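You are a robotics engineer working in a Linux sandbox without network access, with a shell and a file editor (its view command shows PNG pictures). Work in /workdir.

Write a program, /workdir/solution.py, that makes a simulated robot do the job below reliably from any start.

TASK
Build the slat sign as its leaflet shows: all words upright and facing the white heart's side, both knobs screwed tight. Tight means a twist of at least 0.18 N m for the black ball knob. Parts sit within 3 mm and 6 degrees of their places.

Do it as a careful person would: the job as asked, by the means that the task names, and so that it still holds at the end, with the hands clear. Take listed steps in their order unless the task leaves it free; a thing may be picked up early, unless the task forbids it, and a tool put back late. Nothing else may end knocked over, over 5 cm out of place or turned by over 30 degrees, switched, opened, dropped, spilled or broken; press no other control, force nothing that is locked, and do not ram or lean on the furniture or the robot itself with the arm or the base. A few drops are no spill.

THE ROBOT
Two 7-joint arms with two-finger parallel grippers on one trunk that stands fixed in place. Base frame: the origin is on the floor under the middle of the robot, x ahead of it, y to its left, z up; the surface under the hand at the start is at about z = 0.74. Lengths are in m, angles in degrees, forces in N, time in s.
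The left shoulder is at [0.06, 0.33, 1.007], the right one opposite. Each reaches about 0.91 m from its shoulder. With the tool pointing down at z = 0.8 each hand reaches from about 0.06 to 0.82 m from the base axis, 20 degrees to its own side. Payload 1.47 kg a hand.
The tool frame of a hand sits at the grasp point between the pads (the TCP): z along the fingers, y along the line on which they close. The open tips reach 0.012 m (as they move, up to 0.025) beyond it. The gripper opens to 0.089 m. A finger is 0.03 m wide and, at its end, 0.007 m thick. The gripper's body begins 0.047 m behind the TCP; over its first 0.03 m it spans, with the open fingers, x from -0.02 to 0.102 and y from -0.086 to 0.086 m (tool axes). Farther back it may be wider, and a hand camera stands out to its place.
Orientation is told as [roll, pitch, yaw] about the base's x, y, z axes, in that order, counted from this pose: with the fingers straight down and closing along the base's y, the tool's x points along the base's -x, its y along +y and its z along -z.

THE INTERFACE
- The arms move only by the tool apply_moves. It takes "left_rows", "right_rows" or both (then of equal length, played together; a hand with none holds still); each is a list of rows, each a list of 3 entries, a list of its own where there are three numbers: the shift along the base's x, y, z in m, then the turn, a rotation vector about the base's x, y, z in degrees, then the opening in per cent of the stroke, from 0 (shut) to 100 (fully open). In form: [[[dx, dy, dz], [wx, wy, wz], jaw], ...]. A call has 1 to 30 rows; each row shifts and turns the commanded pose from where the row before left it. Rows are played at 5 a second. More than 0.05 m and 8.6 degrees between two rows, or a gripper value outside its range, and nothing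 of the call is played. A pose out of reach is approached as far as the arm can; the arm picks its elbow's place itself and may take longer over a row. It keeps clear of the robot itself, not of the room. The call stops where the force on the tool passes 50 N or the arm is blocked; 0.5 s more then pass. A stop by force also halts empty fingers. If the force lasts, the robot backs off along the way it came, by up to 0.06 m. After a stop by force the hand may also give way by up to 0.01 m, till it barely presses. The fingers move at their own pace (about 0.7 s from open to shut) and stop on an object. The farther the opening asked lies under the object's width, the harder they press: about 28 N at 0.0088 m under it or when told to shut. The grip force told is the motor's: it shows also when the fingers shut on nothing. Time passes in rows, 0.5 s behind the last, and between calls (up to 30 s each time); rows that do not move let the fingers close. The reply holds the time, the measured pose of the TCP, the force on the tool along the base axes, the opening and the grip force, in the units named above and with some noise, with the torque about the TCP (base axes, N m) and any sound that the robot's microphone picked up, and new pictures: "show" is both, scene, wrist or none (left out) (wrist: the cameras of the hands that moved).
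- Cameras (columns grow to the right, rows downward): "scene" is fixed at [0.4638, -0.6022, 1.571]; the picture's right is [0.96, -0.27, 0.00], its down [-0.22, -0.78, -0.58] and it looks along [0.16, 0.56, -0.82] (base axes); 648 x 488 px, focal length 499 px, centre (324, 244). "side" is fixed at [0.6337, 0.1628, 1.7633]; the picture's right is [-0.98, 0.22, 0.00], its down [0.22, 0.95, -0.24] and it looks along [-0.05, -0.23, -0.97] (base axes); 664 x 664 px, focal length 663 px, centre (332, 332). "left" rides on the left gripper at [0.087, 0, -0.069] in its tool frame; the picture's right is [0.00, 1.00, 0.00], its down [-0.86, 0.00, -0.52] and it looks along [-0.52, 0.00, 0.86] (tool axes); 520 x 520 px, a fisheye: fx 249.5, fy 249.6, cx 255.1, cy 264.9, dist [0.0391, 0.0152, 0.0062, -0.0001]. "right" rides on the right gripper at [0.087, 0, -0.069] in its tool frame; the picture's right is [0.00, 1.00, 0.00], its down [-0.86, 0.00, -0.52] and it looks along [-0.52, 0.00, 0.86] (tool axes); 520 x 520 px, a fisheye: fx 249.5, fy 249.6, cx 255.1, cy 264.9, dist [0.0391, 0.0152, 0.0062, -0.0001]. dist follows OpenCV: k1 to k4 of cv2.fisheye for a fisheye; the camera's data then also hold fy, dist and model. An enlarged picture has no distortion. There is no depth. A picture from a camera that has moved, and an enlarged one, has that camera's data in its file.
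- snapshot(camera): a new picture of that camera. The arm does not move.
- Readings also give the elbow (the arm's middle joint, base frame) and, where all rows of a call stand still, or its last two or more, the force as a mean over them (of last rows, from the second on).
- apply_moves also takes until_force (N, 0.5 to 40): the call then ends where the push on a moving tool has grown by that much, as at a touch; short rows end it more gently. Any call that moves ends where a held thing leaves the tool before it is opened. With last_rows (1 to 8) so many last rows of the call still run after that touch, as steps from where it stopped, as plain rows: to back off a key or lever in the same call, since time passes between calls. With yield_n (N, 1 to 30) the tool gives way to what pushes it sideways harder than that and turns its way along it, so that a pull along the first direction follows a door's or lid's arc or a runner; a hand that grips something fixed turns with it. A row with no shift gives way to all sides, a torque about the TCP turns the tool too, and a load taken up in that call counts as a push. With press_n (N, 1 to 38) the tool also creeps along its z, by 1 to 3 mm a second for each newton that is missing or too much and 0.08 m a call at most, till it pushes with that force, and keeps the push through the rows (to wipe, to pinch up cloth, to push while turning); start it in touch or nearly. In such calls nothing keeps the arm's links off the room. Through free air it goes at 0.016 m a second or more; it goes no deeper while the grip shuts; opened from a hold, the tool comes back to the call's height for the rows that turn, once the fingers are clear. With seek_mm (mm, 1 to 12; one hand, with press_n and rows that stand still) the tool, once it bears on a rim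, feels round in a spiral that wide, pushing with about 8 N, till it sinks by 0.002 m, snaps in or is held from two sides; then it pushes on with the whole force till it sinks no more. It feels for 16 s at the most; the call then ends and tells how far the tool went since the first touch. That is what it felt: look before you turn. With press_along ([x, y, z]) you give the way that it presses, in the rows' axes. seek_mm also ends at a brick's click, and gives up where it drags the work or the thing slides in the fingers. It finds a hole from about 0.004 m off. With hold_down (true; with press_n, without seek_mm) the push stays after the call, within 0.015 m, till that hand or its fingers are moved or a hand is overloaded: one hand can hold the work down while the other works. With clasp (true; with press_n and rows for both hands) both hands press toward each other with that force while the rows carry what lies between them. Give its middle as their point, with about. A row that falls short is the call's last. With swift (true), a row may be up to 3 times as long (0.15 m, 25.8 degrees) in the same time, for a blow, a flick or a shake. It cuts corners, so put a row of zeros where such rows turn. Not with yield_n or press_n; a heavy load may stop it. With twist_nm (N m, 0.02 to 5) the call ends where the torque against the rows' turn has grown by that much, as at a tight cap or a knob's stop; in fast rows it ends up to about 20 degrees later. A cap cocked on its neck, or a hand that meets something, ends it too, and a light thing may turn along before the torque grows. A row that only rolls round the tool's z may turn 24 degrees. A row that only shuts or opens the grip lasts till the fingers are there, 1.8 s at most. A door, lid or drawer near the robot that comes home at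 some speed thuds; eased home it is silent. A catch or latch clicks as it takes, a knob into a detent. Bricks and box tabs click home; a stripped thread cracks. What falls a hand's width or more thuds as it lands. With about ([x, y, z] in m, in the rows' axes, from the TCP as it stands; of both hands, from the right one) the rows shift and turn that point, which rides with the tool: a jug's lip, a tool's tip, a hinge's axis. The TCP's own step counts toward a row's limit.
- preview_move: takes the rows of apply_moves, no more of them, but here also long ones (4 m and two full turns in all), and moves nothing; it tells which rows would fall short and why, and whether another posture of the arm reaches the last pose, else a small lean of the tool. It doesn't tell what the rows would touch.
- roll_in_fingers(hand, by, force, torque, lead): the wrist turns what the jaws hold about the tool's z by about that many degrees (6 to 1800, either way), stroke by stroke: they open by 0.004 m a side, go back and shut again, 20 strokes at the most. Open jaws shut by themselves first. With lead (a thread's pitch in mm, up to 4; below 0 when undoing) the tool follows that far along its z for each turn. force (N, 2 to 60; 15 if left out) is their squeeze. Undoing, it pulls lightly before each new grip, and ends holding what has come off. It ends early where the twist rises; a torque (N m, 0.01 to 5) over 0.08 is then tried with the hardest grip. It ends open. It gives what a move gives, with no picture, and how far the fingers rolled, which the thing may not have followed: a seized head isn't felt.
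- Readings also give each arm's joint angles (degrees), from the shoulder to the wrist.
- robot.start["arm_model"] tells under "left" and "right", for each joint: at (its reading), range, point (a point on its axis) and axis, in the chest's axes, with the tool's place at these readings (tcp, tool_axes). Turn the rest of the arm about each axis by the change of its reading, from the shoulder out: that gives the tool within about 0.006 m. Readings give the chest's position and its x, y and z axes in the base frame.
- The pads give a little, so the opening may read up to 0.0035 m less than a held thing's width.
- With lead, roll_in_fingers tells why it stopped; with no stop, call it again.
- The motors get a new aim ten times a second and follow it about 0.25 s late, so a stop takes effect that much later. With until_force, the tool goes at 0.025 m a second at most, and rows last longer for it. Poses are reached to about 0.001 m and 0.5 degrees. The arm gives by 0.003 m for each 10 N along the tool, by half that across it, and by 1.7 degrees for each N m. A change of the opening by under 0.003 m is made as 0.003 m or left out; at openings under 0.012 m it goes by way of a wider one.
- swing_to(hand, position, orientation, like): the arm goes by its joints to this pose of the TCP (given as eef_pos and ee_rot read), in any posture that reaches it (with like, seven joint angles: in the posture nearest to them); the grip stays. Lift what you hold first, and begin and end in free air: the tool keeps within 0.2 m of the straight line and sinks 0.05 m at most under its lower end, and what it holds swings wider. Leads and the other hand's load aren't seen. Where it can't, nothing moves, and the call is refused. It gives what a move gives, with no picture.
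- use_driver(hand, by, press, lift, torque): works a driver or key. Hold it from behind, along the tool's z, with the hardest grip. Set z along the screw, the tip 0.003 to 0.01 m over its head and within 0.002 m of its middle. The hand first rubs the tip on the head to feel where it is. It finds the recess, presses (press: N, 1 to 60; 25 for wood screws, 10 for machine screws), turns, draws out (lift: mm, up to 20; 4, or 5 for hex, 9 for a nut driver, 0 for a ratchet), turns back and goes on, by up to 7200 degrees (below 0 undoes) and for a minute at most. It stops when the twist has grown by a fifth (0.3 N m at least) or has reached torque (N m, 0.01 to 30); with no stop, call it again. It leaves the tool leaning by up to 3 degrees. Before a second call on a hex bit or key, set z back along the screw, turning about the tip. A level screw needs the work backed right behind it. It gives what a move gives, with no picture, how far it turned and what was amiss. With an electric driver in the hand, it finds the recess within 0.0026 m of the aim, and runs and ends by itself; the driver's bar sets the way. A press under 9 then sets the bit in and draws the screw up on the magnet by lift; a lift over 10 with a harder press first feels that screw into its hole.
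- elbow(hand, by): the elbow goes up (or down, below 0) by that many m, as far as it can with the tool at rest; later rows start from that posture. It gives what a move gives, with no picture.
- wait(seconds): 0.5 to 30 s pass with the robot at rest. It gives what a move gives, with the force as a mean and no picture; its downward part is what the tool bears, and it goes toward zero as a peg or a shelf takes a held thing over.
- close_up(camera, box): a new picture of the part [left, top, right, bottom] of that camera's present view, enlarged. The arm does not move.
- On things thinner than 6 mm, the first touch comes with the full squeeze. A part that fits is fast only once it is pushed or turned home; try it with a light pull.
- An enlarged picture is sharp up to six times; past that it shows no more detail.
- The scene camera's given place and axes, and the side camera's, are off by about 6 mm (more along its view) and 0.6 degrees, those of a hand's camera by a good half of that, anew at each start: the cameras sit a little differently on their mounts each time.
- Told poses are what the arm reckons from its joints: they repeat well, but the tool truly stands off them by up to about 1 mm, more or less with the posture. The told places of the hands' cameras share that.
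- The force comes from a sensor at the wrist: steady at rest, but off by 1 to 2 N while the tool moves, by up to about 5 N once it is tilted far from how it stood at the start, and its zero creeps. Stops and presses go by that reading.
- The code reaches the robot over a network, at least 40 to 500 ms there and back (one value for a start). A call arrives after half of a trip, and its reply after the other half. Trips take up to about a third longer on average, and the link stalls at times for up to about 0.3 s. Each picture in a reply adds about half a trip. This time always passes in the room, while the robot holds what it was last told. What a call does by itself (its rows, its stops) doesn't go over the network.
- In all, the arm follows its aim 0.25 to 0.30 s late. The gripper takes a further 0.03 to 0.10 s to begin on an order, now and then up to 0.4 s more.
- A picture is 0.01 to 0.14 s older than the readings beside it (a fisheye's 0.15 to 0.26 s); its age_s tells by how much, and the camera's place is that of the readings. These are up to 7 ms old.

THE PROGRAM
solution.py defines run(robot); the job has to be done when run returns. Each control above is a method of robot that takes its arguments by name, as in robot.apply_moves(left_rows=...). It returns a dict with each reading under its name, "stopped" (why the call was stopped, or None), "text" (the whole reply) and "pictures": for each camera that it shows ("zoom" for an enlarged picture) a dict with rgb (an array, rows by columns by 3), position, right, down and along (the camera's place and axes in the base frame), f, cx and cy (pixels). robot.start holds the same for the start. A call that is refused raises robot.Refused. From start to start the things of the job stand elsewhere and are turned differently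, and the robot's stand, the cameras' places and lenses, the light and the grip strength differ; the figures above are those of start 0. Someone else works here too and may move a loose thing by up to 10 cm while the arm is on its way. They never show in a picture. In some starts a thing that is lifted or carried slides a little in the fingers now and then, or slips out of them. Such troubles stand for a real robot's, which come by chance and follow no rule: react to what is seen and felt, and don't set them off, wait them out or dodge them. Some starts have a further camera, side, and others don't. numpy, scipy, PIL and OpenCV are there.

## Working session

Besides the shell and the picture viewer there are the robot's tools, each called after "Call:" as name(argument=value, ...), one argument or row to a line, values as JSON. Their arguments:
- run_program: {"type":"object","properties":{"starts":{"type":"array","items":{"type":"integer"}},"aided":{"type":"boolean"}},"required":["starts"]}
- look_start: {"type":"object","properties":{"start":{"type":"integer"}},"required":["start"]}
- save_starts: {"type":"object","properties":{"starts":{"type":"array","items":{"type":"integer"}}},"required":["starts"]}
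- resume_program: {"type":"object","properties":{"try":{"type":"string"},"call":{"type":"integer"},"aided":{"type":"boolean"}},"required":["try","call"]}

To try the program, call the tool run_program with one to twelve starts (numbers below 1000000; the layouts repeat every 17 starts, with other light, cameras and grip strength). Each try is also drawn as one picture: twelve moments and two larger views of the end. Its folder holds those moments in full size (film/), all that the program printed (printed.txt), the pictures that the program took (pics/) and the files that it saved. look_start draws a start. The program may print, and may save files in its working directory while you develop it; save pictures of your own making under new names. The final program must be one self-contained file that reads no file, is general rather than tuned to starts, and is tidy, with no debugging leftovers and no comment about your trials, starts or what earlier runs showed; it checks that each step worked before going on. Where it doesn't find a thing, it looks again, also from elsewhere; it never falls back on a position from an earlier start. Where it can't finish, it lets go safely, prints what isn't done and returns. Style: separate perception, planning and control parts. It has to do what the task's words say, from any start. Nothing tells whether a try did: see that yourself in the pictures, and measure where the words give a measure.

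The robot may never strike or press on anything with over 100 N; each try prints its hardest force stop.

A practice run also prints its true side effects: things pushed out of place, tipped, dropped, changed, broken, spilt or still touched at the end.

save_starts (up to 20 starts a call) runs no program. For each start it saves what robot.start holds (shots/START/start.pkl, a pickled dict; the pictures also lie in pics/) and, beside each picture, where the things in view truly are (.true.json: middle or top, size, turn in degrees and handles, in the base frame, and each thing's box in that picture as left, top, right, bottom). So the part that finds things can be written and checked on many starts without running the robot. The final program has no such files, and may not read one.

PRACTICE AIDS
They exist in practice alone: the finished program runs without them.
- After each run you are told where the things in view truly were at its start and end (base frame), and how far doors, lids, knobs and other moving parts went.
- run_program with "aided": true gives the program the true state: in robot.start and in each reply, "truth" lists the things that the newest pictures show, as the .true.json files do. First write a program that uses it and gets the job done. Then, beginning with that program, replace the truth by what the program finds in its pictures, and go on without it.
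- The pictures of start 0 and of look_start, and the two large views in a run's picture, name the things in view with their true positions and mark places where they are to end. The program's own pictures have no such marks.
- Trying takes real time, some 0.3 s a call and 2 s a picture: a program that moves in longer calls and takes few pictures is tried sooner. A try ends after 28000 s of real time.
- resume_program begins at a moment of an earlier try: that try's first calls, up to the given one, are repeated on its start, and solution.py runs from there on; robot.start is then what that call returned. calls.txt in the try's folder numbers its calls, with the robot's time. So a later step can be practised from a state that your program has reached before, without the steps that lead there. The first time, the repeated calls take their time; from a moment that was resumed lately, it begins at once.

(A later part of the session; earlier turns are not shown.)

```bash
cd /workdir && cat src/i_plan.py src/j_rig.py
```

```text
# ======================================================================================
# Planning: transfers and viewpoints
# ======================================================================================

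CRUISE = NOMINAL_TABLE_Z + 0.245  # a travelling hand and its load stay above this height
PARK = {hand: pose((0.3, 0.5 * SIDE[hand], 1.08), pointing_down(180)) for hand in HANDS}
EASY_REACH = 0.66  # from a shoulder, measured level


@dataclass
class Transfer:
    """One hand takes a part to its seat in the sign or, failing that, to a place on the board."""
    part: Part
    hand: str
    grasp: Grasp
    seat: np.ndarray = None
    place: np.ndarray = None


@functools.lru_cache(maxsize=None)
def hand_points(opening):
    """Points that cover the hand, and the room that each of them needs."""
    boxes = finger_boxes(opening) + list(HAND_BOXES)
    tips = np.concatenate([box_surface(*box, 0.007) for box in boxes[:4]])
    rest = np.concatenate([box_surface(*box, 0.016) for box in boxes[4:]])
    return np.r_[tips, rest], np.r_[np.full(len(tips), 0.0015), np.full(len(rest), 0.006)]


def can_set_down(shape, grasp, up):
    """Whether the hand stays clear of the table when it sets a part down with this direction upward."""
    if up @ grasp.tool[:3, 2] > -0.42 or abs(up @ grasp.tool[:3, 1]) > 0.1:
        return False
    points, margins = hand_points(round(grasp.width, 4))
    return np.min(apply(grasp.tool, points) @ up - margins) > np.min(shape.surface @ up)


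class Obstacles:
    def __init__(self, solids):
        self.solids = solids
        corners = np.array([apply(place, box_corners(box)) for place, box in solids])
        self.low, self.high = corners.min(axis=1), corners.max(axis=1)

    def crowding(self, points, margins=0.0, roomy=0.015):
        """0 where the points have ample room, about 1 for each solid that they graze, infinite in a clash."""
        reach = np.max(margins) + roomy
        near = np.all((self.low < points.max(axis=0) + reach) & (self.high > points.min(axis=0) - reach), axis=1)
        total = 0.0
        for k in np.flatnonzero(near):
            room = np.min(box_distance(points, *self.solids[k]) - margins)
            if room < 0:
                return np.inf
            total += max(1 - room / roomy, 0) ** 2
        return total

    def hand_crowding(self, tool, opening):
        points, margins = hand_points(round(opening, 4))
        return self.crowding(apply(tool, points), margins)


class Planner:
    def __init__(self, scene, arms):
        self.scene, self.arms = scene, arms

    def obstacles(self, hand, *without):
        """The things on the table, the bench with the walls beside it, the arms' feet and the parked arm."""
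        beside = [BENCH + [(-0.5, side * 1.4, 0), (0, side * 1.4, 1)] for side in (-1, 1)]
        robot = [centred_box((0.15, 0.15, 0.4), arm.shoulder - 0.13 * EZ) for arm in self.arms.values()]
        robot += [centred_box((0.3, 1.0, 0.1), (0, 0, 0.72)), centred_box((0.3, 0.2, 0.6), PARK[OTHER[hand]][:3, 3] + 0.27 * EZ)]
        return Obstacles([(self.scene.board, box) for box in [BENCH] + beside] + self.scene.solids(*without)
                         + [(pose(), box) for box in robot])

    def things(self, without):
        """What stands on the board, but for one part."""
        return Obstacles([solid for solid in self.scene.solids(without) if solid[1] is not BOARD.boxes[0]])

    def within_reach(self, hand, tool):
        """The tool, drawn toward the shoulder as far as the arm needs; None if that doesn't help."""
        arm = self.arms[hand]
        inward = unit((arm.shoulder - tool[:3, 3]) * (1, 1, 0))
        nearer = (shifted(tool, inward * pull) for pull in (0, 0.015, 0.03, 0.05, 0.08, 0.12))
        return next((place for place in nearer if arm.posture(place) is not None), None)

    def way_up(self, hand, tool, load=None):
        """Poses from this one up to where the hand can travel."""
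        points = hand_points(0.0)[0]
        if load:
            points = np.r_[points, apply(load.pose, load.part.shape.corners)]
        top = shifted(tool, EZ * max(CRUISE - apply(tool, points)[:, 2].min(), 0))
        reached = self.within_reach(hand, top)
        way = (top if reached is None else reached)[:3, 3] - tool[:3, 3]
        return [shifted(tool, way * (share ** 2, share ** 2, share)) for share in np.linspace(0, 1, 2 + int(way[2] / 0.04))]

    def arm_cost(self, hand, tool, obstacles):
        """How awkward a pose is for the arm; infinite if it can't take it."""
        arm = self.arms[hand]
        joints = arm.posture(tool)
        if joints is None:
            return np.inf
        return (ramp(joints[3], 70, 30) + 0.6 * ramp(abs(joints[6]), 110, 165) + ramp(abs(joints[2]), 0, 40)
                + obstacles.crowding(arm.links(joints)[-6:], ARM_RADIUS))

    def visit_cost(self, load, tool, obstacles):
        """How awkward it is to come down to a pose and take or leave a load there."""
        if tool[2, 2] > -0.42 or abs(tool[2, 1]) > 0.6:
            return np.inf
        opening, cost = opening_for(load.width), 2 * (1 + tool[2, 2]) ** 2

        def terms():
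            yield 0.5 * obstacles.hand_crowding(tool, opening)
            yield 0.5 * obstacles.hand_crowding(tool, load.width)
            yield self.arm_cost(load.hand, tool, obstacles)
            way = self.way_up(load.hand, over(tool), load)
            yield 0.3 * self.arm_cost(load.hand, way[-1], obstacles)
            for place in [over(tool, HOVER / 4), over(tool, HOVER / 2)] + way:
                yield 0.1 * obstacles.hand_crowding(place, opening)

        for term in terms():
            cost += term
            if cost == np.inf:
                break
        return cost

    def picks(self, part, place, grasps, without=()):
        """The ways to take a part from a place, each a cost, a hand and a grasp; the cheapest first."""
        found = []
        for hand in HANDS:
            obstacles = self.obstacles(hand, part, *without)
            for grasp in grasps:
                load = Load(hand, part, inverse(grasp.tool), grasp.width)
                found.append((grasp.cost + self.visit_cost(load, place @ grasp.tool, obstacles), hand, grasp))
        return sorted((pick for pick in found if pick[0] < np.inf), key=lambda pick: pick[0])

    def direct_transfer(self, part, place):
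        best, best_cost = None, np.inf
        obstacles = {hand: self.obstacles(hand, part) for hand in HANDS}
        for pick_cost, hand, grasp in self.picks(part, place, FITTING_GRASPS[part.shape]):
            load = Load(hand, part, inverse(grasp.tool), grasp.width)
            for seat in seats_of(part, self.scene) if pick_cost < best_cost else ():
                entry = entry_pose(part, seat, self.scene)
                depth = min(entry[2, 3] - (self.scene.foot.pose @ seat)[2, 3], 0.03)
                tool = shifted(entry, -EZ * depth) @ grasp.tool
                cost = pick_cost + self.visit_cost(load, tool, obstacles[hand])
                if cost < best_cost:
                    best, best_cost = Transfer(part, hand, grasp, seat=seat), cost
        return best

    def free_places(self, part, up):
        """Poses on the board with this direction of the part upward; those with most room first."""
        shape, board, others = part.shape, self.scene.board, self.things(part)
        spots = apply(board, [(x, y, 0) for x in np.linspace(-0.14, 0.14, 11) for y in np.linspace(-0.3, 0.3, 21)])
        room = np.min([box_distance(spots, *solid) for solid in others.solids], axis=0)
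        merit = np.minimum(room, 0.1) - 0.15 * np.linalg.norm(spots[:, :2] - (0.44, 0), axis=1)
        lying = axes_zx(up, EZ if abs(up[0]) > 0.5 else EX).T
        for spot, yaw in itertools.product(spots[spread_out(spots, merit, 0.05, 16)], range(0, 360, 30)):
            turn = rot(EZ * yaw) @ lying
            place = pose(spot + EZ * np.max((shape.middle - shape.surface) @ up) - turn @ shape.middle, turn)
            points = apply(place, shape.surface)
            on_board = np.all(np.abs(apply(inverse(board), points)[:, :2]) < BOARD.size[:2] / 2)
            if on_board and others.crowding(points, 0.02) < np.inf:
                yield place

    def set_downs(self, part, picks, places):
        """For each of the places that one of the picks serves, its cost and the transfer."""
        obstacles = {hand: self.obstacles(hand, part) for hand in HANDS}
        for place in places:
            best, best_cost, failures = None, np.inf, 0
            for pick_cost, hand, grasp in picks:
                if pick_cost < best_cost and failures < 12:
                    load = Load(hand, part, inverse(grasp.tool), grasp.width)
                    cost = pick_cost + self.visit_cost(load, place @ grasp.tool, obstacles[hand])
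                    failures += cost >= best_cost
                    if cost < best_cost:
                        best, best_cost = Transfer(part, hand, grasp, place=place), cost
            if best:
                yield best_cost, best

    def place_for(self, load):
        """Where a hand can put its load away: a free place, or else the one that it came from."""
        part, grasp = load.part, Grasp(inverse(load.pose), load.width)
        ups = [up for up in UPS[part.shape] if can_set_down(part.shape, grasp, up)]
        places = (place for up in ups for place in self.free_places(part, up))
        return next((transfer.place for _, transfer in self.set_downs(part, [(0, load.hand, grasp)], places)), part.pose)

    def regrasps(self, part, place):
        """Transfers that set a part down elsewhere; those that leave it most nearly upright first."""
        picks, ups = self.picks(part, place, plain_grasps(part.shape)), UPS[part.shape]
        if not picks:
            picks, ups = self.picks(part, place, edge_grasps(part.shape, place)), []
        for up in ups + [place[2, :3]] * all(up @ place[2, :3] < 0.99 for up in ups):
            usable = [pick for pick in picks if can_set_down(part.shape, pick[2], up)]
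            options = self.set_downs(part, usable, self.free_places(part, up) if usable else ())
            for _ in range(3):
                batch = sorted(itertools.islice(options, 14), key=lambda option: option[0])
                yield from (transfer for _, transfer in batch[:4])

    def chain(self, part, place, stops):
        """The first transfer of a chain that brings a part to its seat with so many stops, or None."""
        if not stops:
            return self.direct_transfer(part, place)
        return next((transfer for transfer in self.regrasps(part, place)
                     if self.chain(part, transfer.place, stops - 1)), None)

    def clearing(self, part):
        """A transfer that takes away a neighbour which keeps the hands from a part, or None."""
        points = apply(part.pose, part.shape.surface)
        gaps = {other: box_distance(points, *other.solids[0]).min()
                for other in self.scene.loose if other is not part and other.pose is not None}
        near = sorted((other for other in gaps if gaps[other] < 0.1), key=gaps.get)
        if not self.picks(part, part.pose, plain_grasps(part.shape), near):
            return None
        return next((transfer for other in near for transfer in self.regrasps(other, other.pose)), None)

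    def next_transfer(self, part, least_stops):
        """The next thing to do to bring a part to its seat, or None."""
        chains = (self.chain(part, part.pose, stops) for stops in range(least_stops, 3))
        return next(filter(None, chains), None) or next(self.regrasps(part, part.pose), None) or self.clearing(part)

    def site_strain(self, foot):
        """How far a sign on this foot would be from being easy to build; 0 if it is."""
        ends = apply(foot, [EX * TENON_X, -EX * TENON_X, (0, 0, 0)])
        reach = np.array([np.linalg.norm((ends - arm.shoulder)[:, :2], axis=1) for arm in self.arms.values()])
        leaflet_room = box_distance(ends + EZ * POST_TOP, self.scene.leaflet, EASEL).min()
        return max(reach[:, :2].min(axis=0).max() - EASY_REACH, reach[:, 2].max() - EASY_REACH - 0.01, 0.1 - leaflet_room, 0)

    def better_site(self):
        """The least move of the foot after which the sign is easy to build, or None."""
        foot, board, others = self.scene.foot, self.scene.board, self.things(self.scene.foot)
        steps = np.linspace(-0.15, 0.15, 31)
        changes = sorted(itertools.product(steps, steps, range(-50, 51, 25)), key=lambda c: np.hypot(*c[:2]) + abs(c[2]) / 1500)
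        places = (shifted(turned(foot.pose, EZ * yaw, foot.middle), (x, y, 0)) for x, y, yaw in changes)
        places = (place for place in places if not self.site_strain(shifted(place, EX * 0.005))
                  and np.all(np.abs(apply(inverse(board) @ place, FOOT.corners)[:, :2]) < BOARD.size[:2] / 2 + 0.01)
                  and others.crowding(apply(place, FOOT.surface), 0.025) < np.inf)
        picks = self.picks(foot, foot.pose, FITTING_GRASPS[FOOT])
        return next((transfer for _, transfer in self.set_downs(foot, picks, places)), None)

    def deepest(self, load, tool, depth):
        """How far, up to that depth, the hand can go down from a pose and open there."""
        obstacles = self.obstacles(load.hand, load.part)
        for step in np.arange(0.02, depth, 0.002):
            if obstacles.hand_crowding(shifted(tool, -EZ * step), opening_for(load.width)) == np.inf:
                return step - 0.002
        return depth

    def viewpoint(self, hand, target, bearing, yaw_now):
        """A travelling pose from which the hand's camera sees a point from about this bearing, or None."""
        options = []
        for swerve, distance, twist, sink in itertools.product(
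                (0, -25, 25, -50, 50), (0.17, 0.13, 0.09, 0.04), range(-90, 91, 30), (0, 0.04)):
            yaw = bearing + swerve + twist + 180
            turn = pointing_down(yaw)
            eye = target + rot(EZ * (bearing + swerve)) @ EX * distance * (1 - 4 * sink)
            tool = pose(np.r_[(eye - turn @ CAMERA_MOUNT[:3, 3])[:2], max(target[2] + 0.25 - sink, CRUISE + 0.03)], turn)
            effort = abs(twist) / 4000 + abs((yaw - yaw_now + 180) % 360 - 180) / 3000
            options.append((effort + sink - distance * np.cos(np.radians(swerve)), tool))
        obstacles = self.obstacles(hand)
        return next((tool for _, tool in sorted(options, key=lambda option: option[0])
                     if self.arm_cost(hand, tool, obstacles) < 1.3 and not obstacles.hand_crowding(tool, STROKE)), None)


# ======================================================================================
# Control: plain moves and pictures
# ======================================================================================

SETTLE = 4  # still rows after which the arm is at rest


class Rig:
    """The robot with its latest readings."""

    def __init__(self, robot):
        self.robot = robot
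        self.readings = dict(robot.start)
        chest = pose(self.readings["chest position"], np.transpose(self.readings["chest axes"]))
        self.arms = {hand: Arm(self.readings["arm_model"][hand], chest) for hand in HANDS}
        self.calibration = {hand: Calibration() for hand in HANDS}
        self.aim = {hand: self.tool(hand) for hand in HANDS}
        self.opening = {hand: STROKE for hand in HANDS}
        self.lens = {hand: self.snapshot(hand) for hand in HANDS}

    def tool(self, hand):
        turn = Rotation.from_euler("xyz", self.readings[hand + "_ee_rot"], degrees=True)
        return pose(self.readings[hand + "_eef_pos"], turn.as_matrix() @ TOOL_DOWN)

    def width(self, hand):
        return self.readings[hand + "_grip_width"]

    def joints(self, hand):
        return np.array(self.readings[hand + "_joint angles"])

    def call(self, name, **arguments):
        try:
            reply = getattr(self.robot, name)(**arguments)
        except self.robot.Refused as refusal:
            raise Setback(f"{name} was refused: {refusal}") from refusal
        self.readings.update(reply)
        trace_call(self, name, arguments, reply)  #DEV
        return reply

    def rows(self, hand, goal, step, turn_step=8.0):
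        """Rows that take the hand's aim straight to a goal."""
        shift, turn = goal[:3, 3] - self.aim[hand][:3, 3], rotvec(goal @ inverse(self.aim[hand]))
        count = int(max(np.linalg.norm(shift) / step, np.linalg.norm(turn) / turn_step) + 0.999)
        self.aim[hand] = goal
        return [[(shift / count).tolist(), (turn / count).tolist()] for _ in range(count)]

    def play(self, rows, rest, **options):
        """Plays each hand's rows, then holds still for some. Gives why it was stopped, or None."""
        count = max(max(map(len, rows.values())) + rest, 1)
        full = {hand + "_rows": [row + [100 * self.opening[hand] / STROKE]
                                 for row in own + [[[0, 0, 0], [0, 0, 0]]] * (count - len(own))]
                for hand, own in rows.items()}
        for first in range(0, count, 30):
            stopped = self.call("apply_moves", **{key: own[first:first + 30] for key, own in full.items()}, **options)["stopped"]
            if stopped:
                self.aim.update({hand: self.tool(hand) for hand in rows})
                return stopped
        return None

    def move(self, hand, *goals, step=0.04, rest=0):
        """Moves through free air."""
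        stopped = self.play({hand: [row for goal in goals for row in self.rows(hand, goal, step)]}, rest)
        if stopped or pose_gap(self.aim[hand], self.tool(hand))[0] > 0.015:
            self.aim[hand] = self.tool(hand)
            raise Setback(f"the {hand} hand didn't get there: {stopped or 'out of reach'}")

    def feel(self, hand, goal, force, step=0.005, rest=1):
        """Moves toward a pose until the hand meets that force. Gives how far it stopped short."""
        self.play({hand: self.rows(hand, goal, step)}, rest, until_force=force)
        return pose_gap(goal, self.tool(hand))[0]

    def settle(self, hand, goal, point):
        """Eases the hand to a pose, and makes up for what a point that rides with it is still off."""
        if self.feel(hand, goal, force=6, step=0.004, rest=SETTLE) > 0.004:
            raise Setback(f"the {hand} hand met something on its way")
        miss = (point - apply(self.tool(hand) @ inverse(goal), point)) * (1, 1, 0)
        print("      home", mm(miss))  #DEV
        if np.linalg.norm(miss) > 0.0006:
            self.move(hand, shifted(self.aim[hand], miss), rest=2)

    def set_opening(self, hand, opening):
        self.opening[hand] = opening
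        self.play({hand: []}, 2)

    def swing(self, hand, goal):
        """Goes to a pose by the joints or, where the arm finds no such way, in a straight line."""
        posture = self.arms[hand].posture(goal)
        if posture is None:
            raise Setback(f"the {hand} hand can't reach {goal[:3, 3].round(2)}")
        angles = Rotation.from_matrix(goal[:3, :3] @ TOOL_DOWN).as_euler("xyz", degrees=True)
        try:
            stopped = self.call("swing_to", hand=hand, position=goal[:3, 3].tolist(), orientation=angles.tolist(),
                                like=posture.tolist())["stopped"]
        except Setback:
            print("swing refused")  #DEV
            self.move(hand, goal)
            return
        self.aim[hand] = self.tool(hand) if stopped else goal
        if stopped:
            raise Setback(f"the {hand} hand didn't get there: {stopped}")

    def roll(self, hand, angle, squeeze, torque):
        """Screws down what is between the fingers. Gives whether the twist rose to that torque."""
        stopped = self.call("roll_in_fingers", hand=hand, by=angle, force=squeeze, torque=torque, lead=1.0)["stopped"]
        self.aim[hand], self.opening[hand] = self.tool(hand), self.width(hand)
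        return "torque" in (stopped or "")

    def view_of(self, hand, picture):
        arm_points = np.concatenate([arm.links(self.joints(name)) for name, arm in self.arms.items()])
        view = View(picture, self.width(hand), self.calibration[hand], arm_points)
        trace_view(self, hand, view, picture)  #DEV
        return view

    def snapshot(self, hand):
        return self.view_of(hand, self.call("snapshot", camera=hand)["pictures"][hand])

    def close_up(self, hand, points, margin=0.015):
        """An enlarged view of the points."""
        lens, calibration = self.lens[hand], self.calibration[hand]
        local = apply(inverse(self.tool(hand) @ calibration.mount @ calibration.offset), points)
        pixels = lens.pixels_of(local)
        spare = margin * lens.focal[0] / np.linalg.norm(local, axis=1, keepdims=True)
        low, high = (pixels - spare).min(axis=0), (pixels + spare).max(axis=0)
        half = int(np.clip((high - low).max() / 2, 40, 200))
        x, y = np.clip((low + high) / 2, half, np.array(lens.rgb.shape[1::-1]) - half).astype(int).tolist()
        reply = self.call("close_up", camera=hand, box=[x - half, y - half, x + half, y + half])
        return self.view_of(hand, reply["pictures"]["zoom"])
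```

```bash
cd /workdir && cat src/k_skills.py src/l_job.py; cat trace.py
```

```text
# ======================================================================================
# Control: looking, picking and setting down
# ======================================================================================

# Where the left hand looks from in a survey: x, y and yaw. The right one mirrors them.
STATIONS = [(0.42, 0.38, 25), (0.42, 0.38, 110), (0.42, 0.38, 195), (0.42, 0.38, 280), (0.6, 0.36, 180),
            (0.58, 0.1, 180), (0.4, 0.1, 265), (0.4, 0.1, 180), (0.4, 0.1, 95), (0.4, 0.1, 10)]


class Hands:
    """Moves over the table, one hand at a time, and keeps the scene up to date."""

    def __init__(self, robot):
        self.rig, self.scene = Rig(robot), Scene()
        self.planner = Planner(self.scene, self.rig.arms)
        self.load = None
        self.surveys = 0

    def rise(self, hand):
        load = self.load if self.load and self.load.hand == hand else None
        way = self.planner.way_up(hand, self.rig.aim[hand], load)
        if pose_gap(way[0], way[-1])[0] > 0.01:
            self.rig.move(hand, *way, step=0.03 if load else 0.045)

    def park(self, hand):
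        if pose_gap(self.rig.tool(hand), PARK[hand])[0] > 0.01:
            self.rise(hand)
            self.rig.swing(hand, PARK[hand])

    def go(self, hand, tool):
        """Travels over everything to a pose, and comes to rest there."""
        self.park(OTHER[hand])
        self.rise(hand)
        way = self.planner.way_up(hand, tool, self.load)
        self.rig.swing(hand, way[-1])
        self.rig.move(hand, *way[::-1], step=0.03, rest=SETTLE)
        self.check_grip()

    def survey(self):
        """Looks over the whole table with both hands, each time from slightly other places."""
        rig, scene = self.rig, self.scene
        ahead, twist = ((0, 0), (0.04, 15), (-0.04, -15))[self.surveys % 3]
        self.surveys += 1
        views, tools, finger_views = ({hand: [] for hand in HANDS} for _ in range(3))
        for number, stations in enumerate(zip(STATIONS, STATIONS[::-1])):
            goals = {hand: pose((x + ahead, SIDE[hand] * y, CRUISE + 0.055), pointing_down(SIDE[hand] * (yaw + twist)))
                     for hand, (x, y, yaw) in zip(HANDS, stations)}
            for hand in HANDS if number == 0 else ():
                self.rise(hand)
                rig.swing(hand, goals[hand])
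                rig.opening[hand] = STROKE
            rig.play({hand: rig.rows(hand, goals[hand], 0.045) for hand in HANDS}, SETTLE)
            for hand, station in zip(HANDS, stations):
                views[hand].append(rig.snapshot(hand))
                tools[hand].append(rig.tool(hand))
                if station is STATIONS[-1] and scene.board is None:
                    finger_views[hand] = [rig.close_up(hand, apply(rig.tool(hand), [(0, y, 0)]), 0.028) for y in (-0.047, 0.047)]
        both = views["left"] + views["right"]
        if scene.board is None:
            heights = {}
            for hand in HANDS:
                rig.calibration[hand], heights[hand] = calibrate(views[hand], tools[hand], finger_views[hand])
            board_z = np.mean(list(heights.values()))
            scene.leaflet, scene.board = find_leaflet(both, board_z - BOARD_THICKNESS), find_board(both, board_z)
        scene.find_parts(both)

    def nearest_hand(self, target):
        return min(HANDS, key=lambda hand: np.linalg.norm(target - self.rig.arms[hand].shoulder)
                   + 0.3 * np.linalg.norm(target - self.rig.tool(hand)[:3, 3]))

    def look_at(self, hand, points, bearings):
        """Close views of the points from each bearing."""
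        target, views = (points.min(axis=0) + points.max(axis=0)) / 2, []
        for bearing in bearings:
            tool = self.planner.viewpoint(hand, target, bearing, heading(-self.rig.tool(hand)[:3, 0]))
            if tool is not None:
                self.rig.opening[hand] = STROKE
                self.go(hand, tool)
                views.append(self.rig.close_up(hand, points))
        if not views:
            raise Setback(f"the {hand} hand can't look at {target.round(2)}")
        return views

    def inspect(self, part):
        """Measures how a loose part lies. Gives whether it shows which way round it is."""
        if part.pose is None:
            raise Setback(f"the {part.name} isn't in sight")
        bearing = heading(part.pose[:3, :3] @ (0.4 if self.surveys % 2 else -0.4, 1, 0.6))
        turns = (0, 120, 240) if part.shape is KNOB else (0, 180)
        views = self.look_at(self.nearest_hand(part.middle), apply(part.pose, part.shape.corners),
                             [bearing + turn for turn in turns])
        fit, sure = examine(part, views, self.scene.solids(part))
        trace_fit("exam", part, fit)  #DEV
        if fit.quality < FOUND:
            raise Setback(f"the {part.name} isn't where it was")
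        part.pose = fit.pose
        if part.shape is KNOB:
            part.pose = pose(part.middle, axes_zx(fit.pose[:3, 2], 0.001 * EX - EZ))
        return sure

    def check_grip(self):
        if self.load and abs(self.rig.width(self.load.hand) - self.load.width) > 0.0045:
            raise Setback(f"the {self.load.part.name} isn't in the fingers as it should be")

    def take_hold(self, part, hand, grasp):
        rig = self.rig
        self.rise(hand)
        rig.opening[hand] = opening_for(grasp.width)
        self.go(hand, over(part.pose @ grasp.tool))
        view = rig.close_up(hand, apply(part.pose, part.shape.corners))
        fit = self.scene.refit(part, [view], (0, 1) if part.shape is KNOB else SLIDE, 0.005)
        if fit.quality < FOUND:
            raise Setback(f"the {part.name} isn't where it was")
        part.pose, tool = fit.pose, fit.pose @ grasp.tool
        rig.move(hand, over(tool, HOVER - 0.01))
        if rig.feel(hand, tool, force=6) > 0.004:
            raise Setback(f"the fingers met something on their way to the {part.name}")
        rig.set_opening(hand, 0.0)
        print("      grip", rig.readings[hand + "_grip_force"])  #DEV
        if abs(rig.width(hand) - grasp.width) > 0.0045:
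            rig.set_opening(hand, opening_for(max(grasp.width, rig.width(hand))))
            raise Setback(f"the fingers didn't get hold of the {part.name}")
        slid = apply(inverse(rig.tool(hand)), tool[:3, 3]) * (1, 0, 1)
        self.load = Load(hand, part, shifted(inverse(grasp.tool), slid), grasp.width)

    def pick(self, transfer):
        self.take_hold(transfer.part, transfer.hand, transfer.grasp)
        self.rig.move(transfer.hand, shifted(self.rig.aim[transfer.hand], EZ * 0.02), step=0.007)
        self.check_grip()

    def measure_load(self, margin=0.0):
        """Measures how the load sits in the fingers; with a margin, only a plain change counts."""
        load, part = self.load, self.load.part
        view = self.rig.close_up(load.hand, apply(self.rig.tool(load.hand) @ load.pose, part.shape.corners))
        fit = fit_load(load, view, margin)
        if fit is None:
            trace_fit("held", replace(part, pose=view.tool @ load.pose), Fit(view.tool @ load.pose))  #DEV
            raise Setback(f"the {part.name} isn't in the fingers as it should be")
        trace_fit("held", replace(part, pose=view.tool @ load.pose), fit); print("      in hand", pp(inverse(load.pose) @ inverse(view.tool) @ fit.pose))  #DEV
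        load.pose = inverse(view.tool) @ fit.pose

    def let_go(self):
        load, rig = self.load, self.rig
        load.part.pose, load.part.seat, self.load = rig.tool(load.hand) @ load.pose, load.seat, None
        rig.set_opening(load.hand, opening_for(load.width))
        rig.move(load.hand, over(rig.aim[load.hand]), step=0.012)
        self.rise(load.hand)

    def set_down(self, place, measure=True):
        load, rig = self.load, self.rig
        load.seat = None
        self.go(load.hand, shifted(place, EZ * 0.04) @ inverse(load.pose))
        if measure:
            self.measure_load()
            rig.settle(load.hand, shifted(place, EZ * 0.006) @ inverse(load.pose), place[:3, 3])
        rig.feel(load.hand, shifted(place, -EZ * 0.008) @ inverse(load.pose), force=3 if measure else 7, step=0.001)
        self.let_go()

    def free_hands(self):
        """Puts away what is held, and lifts both hands clear."""
        load = self.load
        if load:
            self.rig.play({load.hand: []}, SETTLE)
            width = self.rig.width(load.hand)
            if width < 0.003 or self.rig.opening[load.hand]:
                self.let_go()
            else:
                load.width = width
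                self.set_down(self.planner.place_for(load), measure=False)
        for hand in HANDS:
            self.rise(hand)


# ======================================================================================
# Control: building the sign
# ======================================================================================

TRIES = 10  # for each part
SNUG = 0.15  # N m: the twist at which a knob has run down onto the rail
TIGHTENING = (0.25,) * 8 + (0.21,) * 6  # N m, stroke by stroke; a weak grip slips before the higher twist
# Where a part is tried around its aim: shifts along and across the sign, and of its ends against each other.
TAPS = 0.0011 * np.array([(0, 0, 0), (0, 1, 0), (0, -1, 0), (1, 0, 0), (-1, 0, 0), (0, 0, 1), (0, 0, -1),
                          (1, 1, 1), (-1, -1, 1), (1, -1, -1), (-1, 1, -1)])


class Builder(Hands):
    def __init__(self, robot):
        super().__init__(robot)
        self.tight = set()

    def measure_sign(self, hand, swerve=0):
        """Measures the sign from its back and its front, with an empty hand. Gives the views."""
        front = heading(-self.scene.foot.pose[:3, 1]) + swerve
        views = self.look_at(hand, self.scene.sign_corners(), (front + 180, front))
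        self.scene.refit_sign(views)
        return views

    def bring_over(self, entry):
        """Takes the load over its entry pose. It stops beside the sign to look at both."""
        load, scene = self.load, self.scene
        above = shifted(entry, EZ * 0.025)
        top = self.planner.way_up(load.hand, above @ inverse(load.pose), load)[-1]
        across = scene.foot.pose[:3, 1]
        across = across * np.sign(across @ (self.rig.arms[load.hand].shoulder - top[:3, 3]))
        aside = self.planner.within_reach(load.hand, shifted(top, across * 0.08))
        self.go(load.hand, top if aside is None else aside)
        view = self.rig.close_up(load.hand, scene.sign_corners(), 0.008)
        view.cover(apply(view.tool @ load.pose, load.part.shape.surface))
        if not scene.sign_shows(view):
            raise Setback("the sign isn't where it was")
        self.measure_load()
        self.go(load.hand, above @ inverse(load.pose))
        self.measure_load(margin=0.12)

    def tap(self, place, depth):
        """Lowers the load lightly through a pose, by that depth at most. Gives how far it sank below it."""
        load, rig = self.load, self.rig
        start = shifted(place, EZ * 0.005)
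        rig.settle(load.hand, start @ inverse(load.pose), start[:3, 3])
        force = 8 if load.part.shape is POST else 3.5
        rig.feel(load.hand, shifted(rig.aim[load.hand], -EZ * (0.005 + depth)), force, step=0.001)
        self.check_grip()
        print("   tap sunk", mm(place[2, 3] - (rig.tool(load.hand) @ load.pose)[2, 3]))  #DEV
        return place[2, 3] - (rig.tool(load.hand) @ load.pose)[2, 3]

    def lift_off(self, sunk):
        self.rig.move(self.load.hand, shifted(self.rig.aim[self.load.hand], EZ * (max(sunk, 0) + 0.005)), rest=1)

    def tap_in(self, entry, seat, spread):
        """Taps the load down at and around its entry pose. Gives whether it found its way in."""
        load, shape = self.load, self.load.part.shape
        self.bring_over(entry)
        load.seat = seat
        caught, axes = 0.011, self.scene.foot.pose[:3, :3]
        if shape is KNOB:  # it sinks so little that the stud's height is felt first, beside the hole
            rim = self.tap(shifted(entry, self.rig.tool(load.hand)[:3, 1] * 0.005), 0.006)
            self.lift_off(rim)
            caught = rim + 0.0023
        for along, across, skew in TAPS * spread:
            twist = EZ * np.degrees(2 * skew / shape.size[0])
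            sunk = self.tap(shifted(turned(entry, twist, entry[:3, 3]), axes @ (along, across, 0)), caught + 0.004)
            if sunk > caught:
                return True
            self.lift_off(sunk)
        return False

    def lower_home(self):
        """Slides the load down to its seat, or as far as the hand fits between the posts."""
        load, rig = self.load, self.rig
        tool = rig.aim[load.hand]
        depth = (tool @ load.pose)[2, 3] - (self.scene.foot.pose @ load.seat)[2, 3] + 0.004
        goal = shifted(tool, -EZ * self.planner.deepest(load, tool, depth))
        for force in (6, 12):
            if rig.feel(load.hand, goal, force, step=0.003) < 0.006:
                break

    def screw_tight(self):
        """Runs the held knob down its stud, then tightens it until five short strokes have met the full twist."""
        load, rig = self.load, self.rig
        axis = (rig.tool(load.hand) @ load.pose)[:2, 3]
        lowest = (self.scene.foot.pose @ load.seat @ FITTING_GRASPS[KNOB][0].tool)[2, 3]

        def turn(angle, squeeze, torque):
            met = rig.roll(load.hand, angle, squeeze, torque)
            now = rig.tool(load.hand)
            rig.move(load.hand, pose(np.r_[axis, max(now[2, 3], lowest)], axes_zx(-EZ, now[:3, 0])), rest=2)
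            return met

        if any(turn(angle, 20, SNUG) and angle > 40 for angle in (40, 720, 720, 720, 720)):
            if 5 in itertools.accumulate(int(turn(30, 60, torque)) for torque in TIGHTENING):
                self.tight.add(load.part)

    def drive_home(self):
        if self.load.part.shape is KNOB:
            self.screw_tight()
        else:
            self.lower_home()
        self.let_go()

    def fit_in(self, transfer):
        self.measure_sign(transfer.hand)
        entry = entry_pose(transfer.part, transfer.seat, self.scene)
        self.pick(transfer)
        if not any(self.tap_in(entry, transfer.seat, spread) for spread in (1, 2)):
            raise Setback(f"the {transfer.part.name} doesn't go in")
        self.drive_home()

    def fetch(self, part):
        """Takes a loose part to its seat, setting it down on the way as often as that needs."""
        for _ in range(6):
            sure = self.inspect(part)
            transfer = self.planner.next_transfer(part, 0 if sure else 1)
            if transfer is None:
                raise Setback(f"no hand can take the {part.name}")
            if transfer.seat is not None:
                self.fit_in(transfer)
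                return
            print("   via", transfer.part.name, transfer.hand, transfer.place[2, :3].round(1), transfer.place[:2, 3].round(2))  #DEV
            self.pick(transfer)
            self.set_down(transfer.place)
        raise Setback(f"the {part.name} doesn't stay upright")

    def height_over_seat(self, part):
        """Looks how far over its seat a part is stuck; if it isn't there at all, it counts as loose again."""
        for swerve in (0, 30):
            views = self.measure_sign(self.nearest_hand(self.scene.foot.middle), swerve)
            fit = self.scene.fit_over_seat(part, views)
            if fit.quality > FOUND:
                print("   seated", part.name, mm(fit.pose[2, 3] - (self.scene.foot.pose @ part.seat)[2, 3]), round(pose_gap(fit.pose, self.scene.foot.pose @ part.seat)[1], 1), part.shape is SLAT and round(word_match(part.colour, fit.pose, views, self.scene.solids(part)), 2))  #DEV
                part.pose = fit.pose
                if part.shape is SLAT and self.scene.is_reversed(part, views):
                    break
                return fit.pose[2, 3] - (self.scene.foot.pose @ part.seat)[2, 3]
        part.seat = None
        raise Setback(f"the {part.name} isn't in the sign as it should be")

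    def press_down(self, slat):
        """Frees a slat that has jammed in the grooves, by a push on its higher half."""
        rig, seat = self.rig, self.scene.foot.pose @ slat.seat
        presses = [press for press in PRESSES if press.tool[0, 3] * slat.pose[2, 0] >= 0]
        for _, hand, press in self.planner.picks(slat, seat, presses)[:1]:
            home = seat @ press.tool
            rig.opening[hand] = 0.0
            self.go(hand, over(home, (slat.pose @ press.tool - home)[2, 3] + 0.025))
            rig.feel(hand, over(home, -0.006), force=15, step=0.002)
            rig.move(hand, over(rig.aim[hand]), step=0.012)
            self.rise(hand)

    def drive_again(self, part):
        self.tight.discard(part)
        for _, hand, grasp in self.planner.picks(part, part.pose, FITTING_GRASPS[part.shape])[:1]:
            self.take_hold(part, hand, grasp)
            self.load.seat = part.seat
            self.drive_home()

    def build_in(self, part):
        if part.seat is None:
            self.fetch(part)
        for _ in range(3):
            if self.height_over_seat(part) < 0.003 and (part.shape is not KNOB or part in self.tight):
                return
            if part.shape is SLAT:
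                self.press_down(part)
            else:
                self.drive_again(part)
        raise Setback(f"the {part.name} doesn't go all the way down")

    def place_foot(self, foot):
        """Moves the foot if the hands can't work well where it lies."""
        self.inspect(foot)
        transfer = self.planner.better_site() if self.planner.site_strain(foot.pose) else None
        if transfer:
            self.pick(transfer)
            self.set_down(transfer.place)
            self.inspect(foot)

    def persist(self, step, part):
        """Does a step. After a setback it frees the hands, looks over the table again and starts the step anew."""
        for attempt in range(TRIES):
            try:
                if attempt or not self.surveys:
                    self.free_hands()
                    self.survey()
                print("==", part.name, "t", self.rig.readings["time"], "real", round(time.time() - TR["t0"]))  #DEV
                step(part)
                return True
            except (Setback, ValueError, cv2.error) as setback:  # the latter two: pictures with nothing to go by
                isinstance(setback, Setback) or __import__("traceback").print_exc(file=sys.stdout)  #DEV
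                print(f"Setback: {setback}.")
        return False

    def build(self):
        """Builds the sign in the leaflet's order. Gives the parts that aren't in place."""
        scene = self.scene
        order = [scene.foot, *scene.posts, *scene.slats, scene.rail, *scene.knobs]
        while order and self.persist(self.place_foot if order[0] is scene.foot else self.build_in, order[0]):
            order.pop(0)
        return order

    def withdraw(self):
        for _ in range(2):
            try:
                self.free_hands()
                for hand in HANDS:
                    self.park(hand)
                return
            except Setback as setback:
                print(f"Setback: {setback}.")


def run(robot):
    sys.stdout = open("out.txt", "w", buffering=1)  #DEV
    builder = Builder(robot)
    missing = builder.build()
    builder.withdraw()
    if missing:
        print("The sign isn't finished. Not in place: " + ", ".join(part.name for part in missing) + ".")
    else:
        print("The sign is built and both knobs are tight.")
import sys,pickle,time
np.set_printoptions(suppress=True,linewidth=200,legacy='1.25')
TR={'n':0,'truth':None,'t0':time.time()}
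def mm(v): return np.round(np.asarray(v)*1000,1)
def pp(P): return f"{mm(P[:3,3])}{rotvec(P).round(1)}"
def trace_call(rig,name,a,r):
    TR['n']+=1; TR['truth']=r.get('truth')
    if name in('snapshot','close_up','preview_move'): return
    hs=[a['hand']] if 'hand' in a else [h for h in HANDS if h+'_rows' in a]
    opt={k:v for k,v in a.items() if k not in('hand','left_rows','right_rows','position','orientation','like')}
    extra=' '.join(l for l in r['text'].split('\n') if not l.startswith(('left','right','chest','time','truth','stopped')))[:300]
    for h in hs:
        print(f"   #{TR['n']} t{r['time']:.0f} {name[:5]} {h[0]} {opt or ''} {mm(r[h+'_eef_pos'])} {r[h+'_ee_rot']} F{r[h+'_wrist_force']} M{r[h+'_moment'][2]} w{r[h+'_grip_width']*1000:.1f} {('STOP '+str(r['stopped'])) if r['stopped'] else ''} {extra}")
def trace_view(rig,hand,view,picture):
    p={k:v for k,v in picture.items() if k!='rgb'}; c=rig.calibration[hand]
    p.update(jpg=cv2.imencode('.png',view.rgb)[1],cam=hand,cal=(c.mount,c.shift,c.offset,c.gains),opening=view.opening,arm=view.arm_points,n=TR['n'],truth=TR['truth'])
    view.n=TR['n']
    with open('views.pkl','ab') as f: pickle.dump(p,f)
def trace_fit(what,part,fit):
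    if fit.pose is None: print(' ',what,part.name,'NONE'); return
    c=apply(fit.pose,(part.shape.corners.min(0)+part.shape.corners.max(0))/2)
    key=part.name if part.shape is SLAT else part.shape.kind
    T=[t for t in TR['truth'] or [] if key in t['name']]; e=''
    if T:
        t=min(T,key=lambda t:np.linalg.norm(t['centre']-c)); e=f"| err {mm(c-t['centre'])} yaw {t['yaw']} tilt {t['tilt']}"
    ch='' if part.pose is None else 'ch %.1fmm %.1fdeg'%tuple(np.multiply(pose_gap(part.pose,fit.pose),(1000,1)))
    print(f"  {what} #{TR['n']} {part.name} {mm(c)} y{heading(fit.pose[:3,0]):.1f} T{angle_between(fit.pose[:3,2],EZ):.1f} {ch} o{fit.outline:.2f} d{fit.detail:.2f} f{fit.fill:.2f} {e}")
    if TR['n']:
        with open('fits.pkl','ab') as f: pickle.dump((TR['n'],what,part.name,part.pose,fit.pose),f)
```

```bash
cd /workdir && nproc && cat t30.py && cat x9.py && cat s.py && cat ed.py && ls runs | tail -30
```

```text
2
from dev import *
from multiprocessing import Pool
FO=pickle.load(open('found.pkl','rb'))
def one(seed):
    R=np.random.default_rng(seed); k=list(FO)[seed%len(FO)]; out=f'== {seed} ({k}) '
    S=Scene(); S.board,S.leaflet,PP=FO[k]
    for p,P in zip(S.parts,PP): p.pose=P
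    for p in S.parts*2:
        for _ in range(20):
            c=p.middle; P=shifted(turned(p.pose,EZ*R.uniform(-180,180),c),np.r_[R.uniform(-.07,.07,2),0])
            pts=apply(P,p.shape.surface)
            others=Obstacles([s for s in S.solids(p) if s[1] is not BOARD.boxes[0]])
            if np.all(np.abs(apply(inverse(S.board),pts)[:,:2])<BOARD.size[:2]/2+0.015) and others.crowding(pts,0.012)<np.inf and R.random()<.7:
                p.pose=P; break
    Pl=Planner(S,ARMS)
    if Pl.site_strain(S.foot.pose):
        t0=time.time(); t=Pl.better_site(); out+=f'strain {Pl.site_strain(S.foot.pose):.3f} move foot {t and np.round(pose_gap(t.place,S.foot.pose),2)} {time.time()-t0:.0f}s '
        if t: S.foot.pose=t.place
    for part in S.posts+S.slats+[S.rail]+S.knobs:
        for i in range(6):
            if part.shape is KNOB and part.pose[2,2]<0.999: part.pose=pose(part.middle,axes_zx(part.pose[:3,2],-EZ))
            t0=time.time(); t=Pl.next_transfer(part,0); dt=time.time()-t0
            if t is None: out+=f'\n  NONE {part.name} {part.middle.round(2)} T{angle_between(part.pose[:3,2],EZ):.0f} {dt:.0f}s '; break
            if t.seat is not None:
                if t.grasp.cost>.55 and part.shape in(SLAT,RAIL): out+=f'{part.name[:5]}:{t.grasp.cost:.1f} '
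                part.seat=t.seat; break
            out+=f'via({t.part.name}{"" if t.part is part else " CLEAR"},{dt:.0f}s) '; t.part.pose=t.place
        else: out+=f'\n  LOOP {part.name} '
        if part.seat is None: part.seat=seats_of(part,S)[0]
        part.pose=S.foot.pose@part.seat
    return out
if __name__=='__main__':
    for o in Pool(2).imap_unordered(one,range(int(sys.argv[1]),int(sys.argv[2]))): print(o,flush=True)

def run(robot):
    sys.stdout = open("out.txt", "w", buffering=1)
    print(list(robot.start))
    st=dict(robot.start); st.update(robot.wait(seconds=0.5)); st.setdefault('arm_model',{"left": {"at": [49.11, -14.57, -10.27, 110.14, -2.63, 84.19, -140.52], "range": [[-175.0, 175.0], [-116.0, 118.0], [-175.0, 175.0], [-3.0, 181.0], [-175.0, 175.0], [-95.0, 178.0], [-175.0, 175.0]], "point": [[0.06, 0.33, 0.0], [0.06, 0.33, 0.0], [0.0118, 0.3857, 0.2836], [0.0516, 0.354, 0.2966], [0.3231, 0.1354, 0.339], [0.3231, 0.1354, 0.339], [0.3818, 0.0872, 0.2421]], "axis": [[0.0, 0.0, -1.0], [0.7559, 0.6546, 0.0], [0.1646, -0.1901, -0.9679], [0.6308, 0.7746, -0.0449], [-0.7686, 0.6317, 0.1009], [0.635, 0.7725, 0.0008], [-0.0007, -0.0004, 1.0]], "slides": [False, False, False, False, False, False, False], "tcp": [0.3819, 0.0872, 0.0923], "tool_axes": [[-1.0, -0.0009, -0.0007], [-0.0009, 1.0, 0.0004], [0.0007, 0.0004, -1.0]]}, "right": {"at": [75.73, -40.19, -42.58, 122.7, -25.91, 89.4, -138.88], "range": [[-175.0, 175.0], [-116.0, 118.0], [-175.0, 175.0], [-3.0, 181.0], [-175.0, 175.0], [-95.0, 178.0], [-175.0, 175.0]], "point": [[0.06, -0.33, 0.0], [0.06, -0.33, 0.0], [0.0134, -0.5133, 0.2238], [0.0551, -0.4934, 0.2488], [0.3364, -0.2936, 0.3141], [0.3364, -0.2936, 0.3141], [0.3936, -0.2439, 0.2169]], "axis": [[0.0, 0.0, 1.0], [-0.9692, 0.2465, 0.0], [-0.1591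, -0.6255, 0.7639], [-0.5862, 0.6824, 0.4367], [0.7544, 0.6563, -0.0127], [-0.6563, 0.7545, -0.0002], [-0.0016, -0.0016, -1.0]], "slides": [False, False, False, False, False, False, False], "tcp": [0.3933, -0.2441, 0.0671], "tool_axes": [[-1.0, 0.0017, 0.0016], [0.0017, 1.0, -0.0016], [-0.0016, -0.0016, -1.0]]}}); robot.start=st
    b=Builder(robot); s=b.scene
    s.foot.pose=pose((.5932,-.0678,.747),rot(EZ*115.7))
    for p in s.posts+s.slats[:1]: p.seat=seats_of(p,s)[0]
    b.survey()
    for p in s.slats[:2]: b.persist(b.build_in,p)
import re,sys,numpy as np,glob
# compact anomaly summary of runs
def show(d):
    print('#####',d.split('/')[-1]); cur=''
    try: L=open(d+'/out.txt').read().split('\n')
    except FileNotFoundError: return
    for l in L:
        if l.startswith(('   #','      home')):
            if 'STOP' in l and 'changed by as much' not in l and 'twist at the wrist' not in l: print(l[:40],l[l.index('STOP'):][:150])
            continue
        m=re.search(r'(\w+) #\d+ (.*?) \[.* y(\S+) T(\S+) .*o(\S+) d(\S+) f(\S+) (?:\| err \[(.*)\] yaw (\S+) tilt (\S+))?',l)
        if m:
            w,n,y,T,o,d_,f,e,ty,tt=m.groups()
            e=np.abs(np.array(e.split(),float)+(0,0,2)).max() if e else 0
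            if e>(5 if w=='found' else 3) or float(o)<0.62 or float(f)<0.62: print(re.sub(r'\s+',' ',l)[:150])
        elif l.startswith('=='): print(l.split(' t ')[0][3:].replace(' ','')[:9]+'@'+l.split()[-3].split('.')[0],end=' ')
        elif l.startswith('   tap'): print(l.split()[-1],end=' ')
        elif l.startswith('   shows'):
            if sum(eval(l[8:]))<25: print(l)
        elif l.startswith('   seated'):
            a=l.split()
            if abs(float(a[-3]))>2 or float(a[-2])>4 or (a[-1]!='False' and float(a[-1])<0.6): print(l)
        elif l.startswith('word'):
            if max(map(float,re.findall(r'[\d.]+',l)))<0.65: print(l)
        elif l.startswith(('calib','post var','knob var','      in hand','      grip','   keys','      evid')) or not l: pass
        else: print(l[:200])
for a in sys.argv[1:]:
    for d in sorted(glob.glob(f'/workdir/runs/{a}'),key=lambda s:int(s.split('start')[-1])): show(d)
def sub(fn,a,b):
    s=open('/workdir/src/'+fn).read()
    if s.count(a)!=1: print('SUB FAILED',fn,repr(a[:60]),s.count(a)); return
    open('/workdir/src/'+fn,'w').write(s.replace(a,b))
def cut(fn,a,b,new):
    s=open('/workdir/src/'+fn).read()
    try: i=s.index(a); j=s.index(b,i) if b else len(s)
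    except ValueError: print('CUT FAILED',fn,a,b); open('/workdir/failed_cut.txt','a').write(new); return
    open('/workdir/src/'+fn,'w').write(s[:i]+new+s[j:])
015_start10
016_start10
017_start51
017_start52
017_start53
017_start54
017_start57
017_start59
017_start63
017_start64
017_start65
017_start68
017_start70
017_start82
018_start51
019_start51
020_start3
020_start7
021_start102
021_start103
021_start104
021_start105
021_start106
021_start107
021_start108
021_start109
021_start110
021_start111
021_start112
021_start115
```

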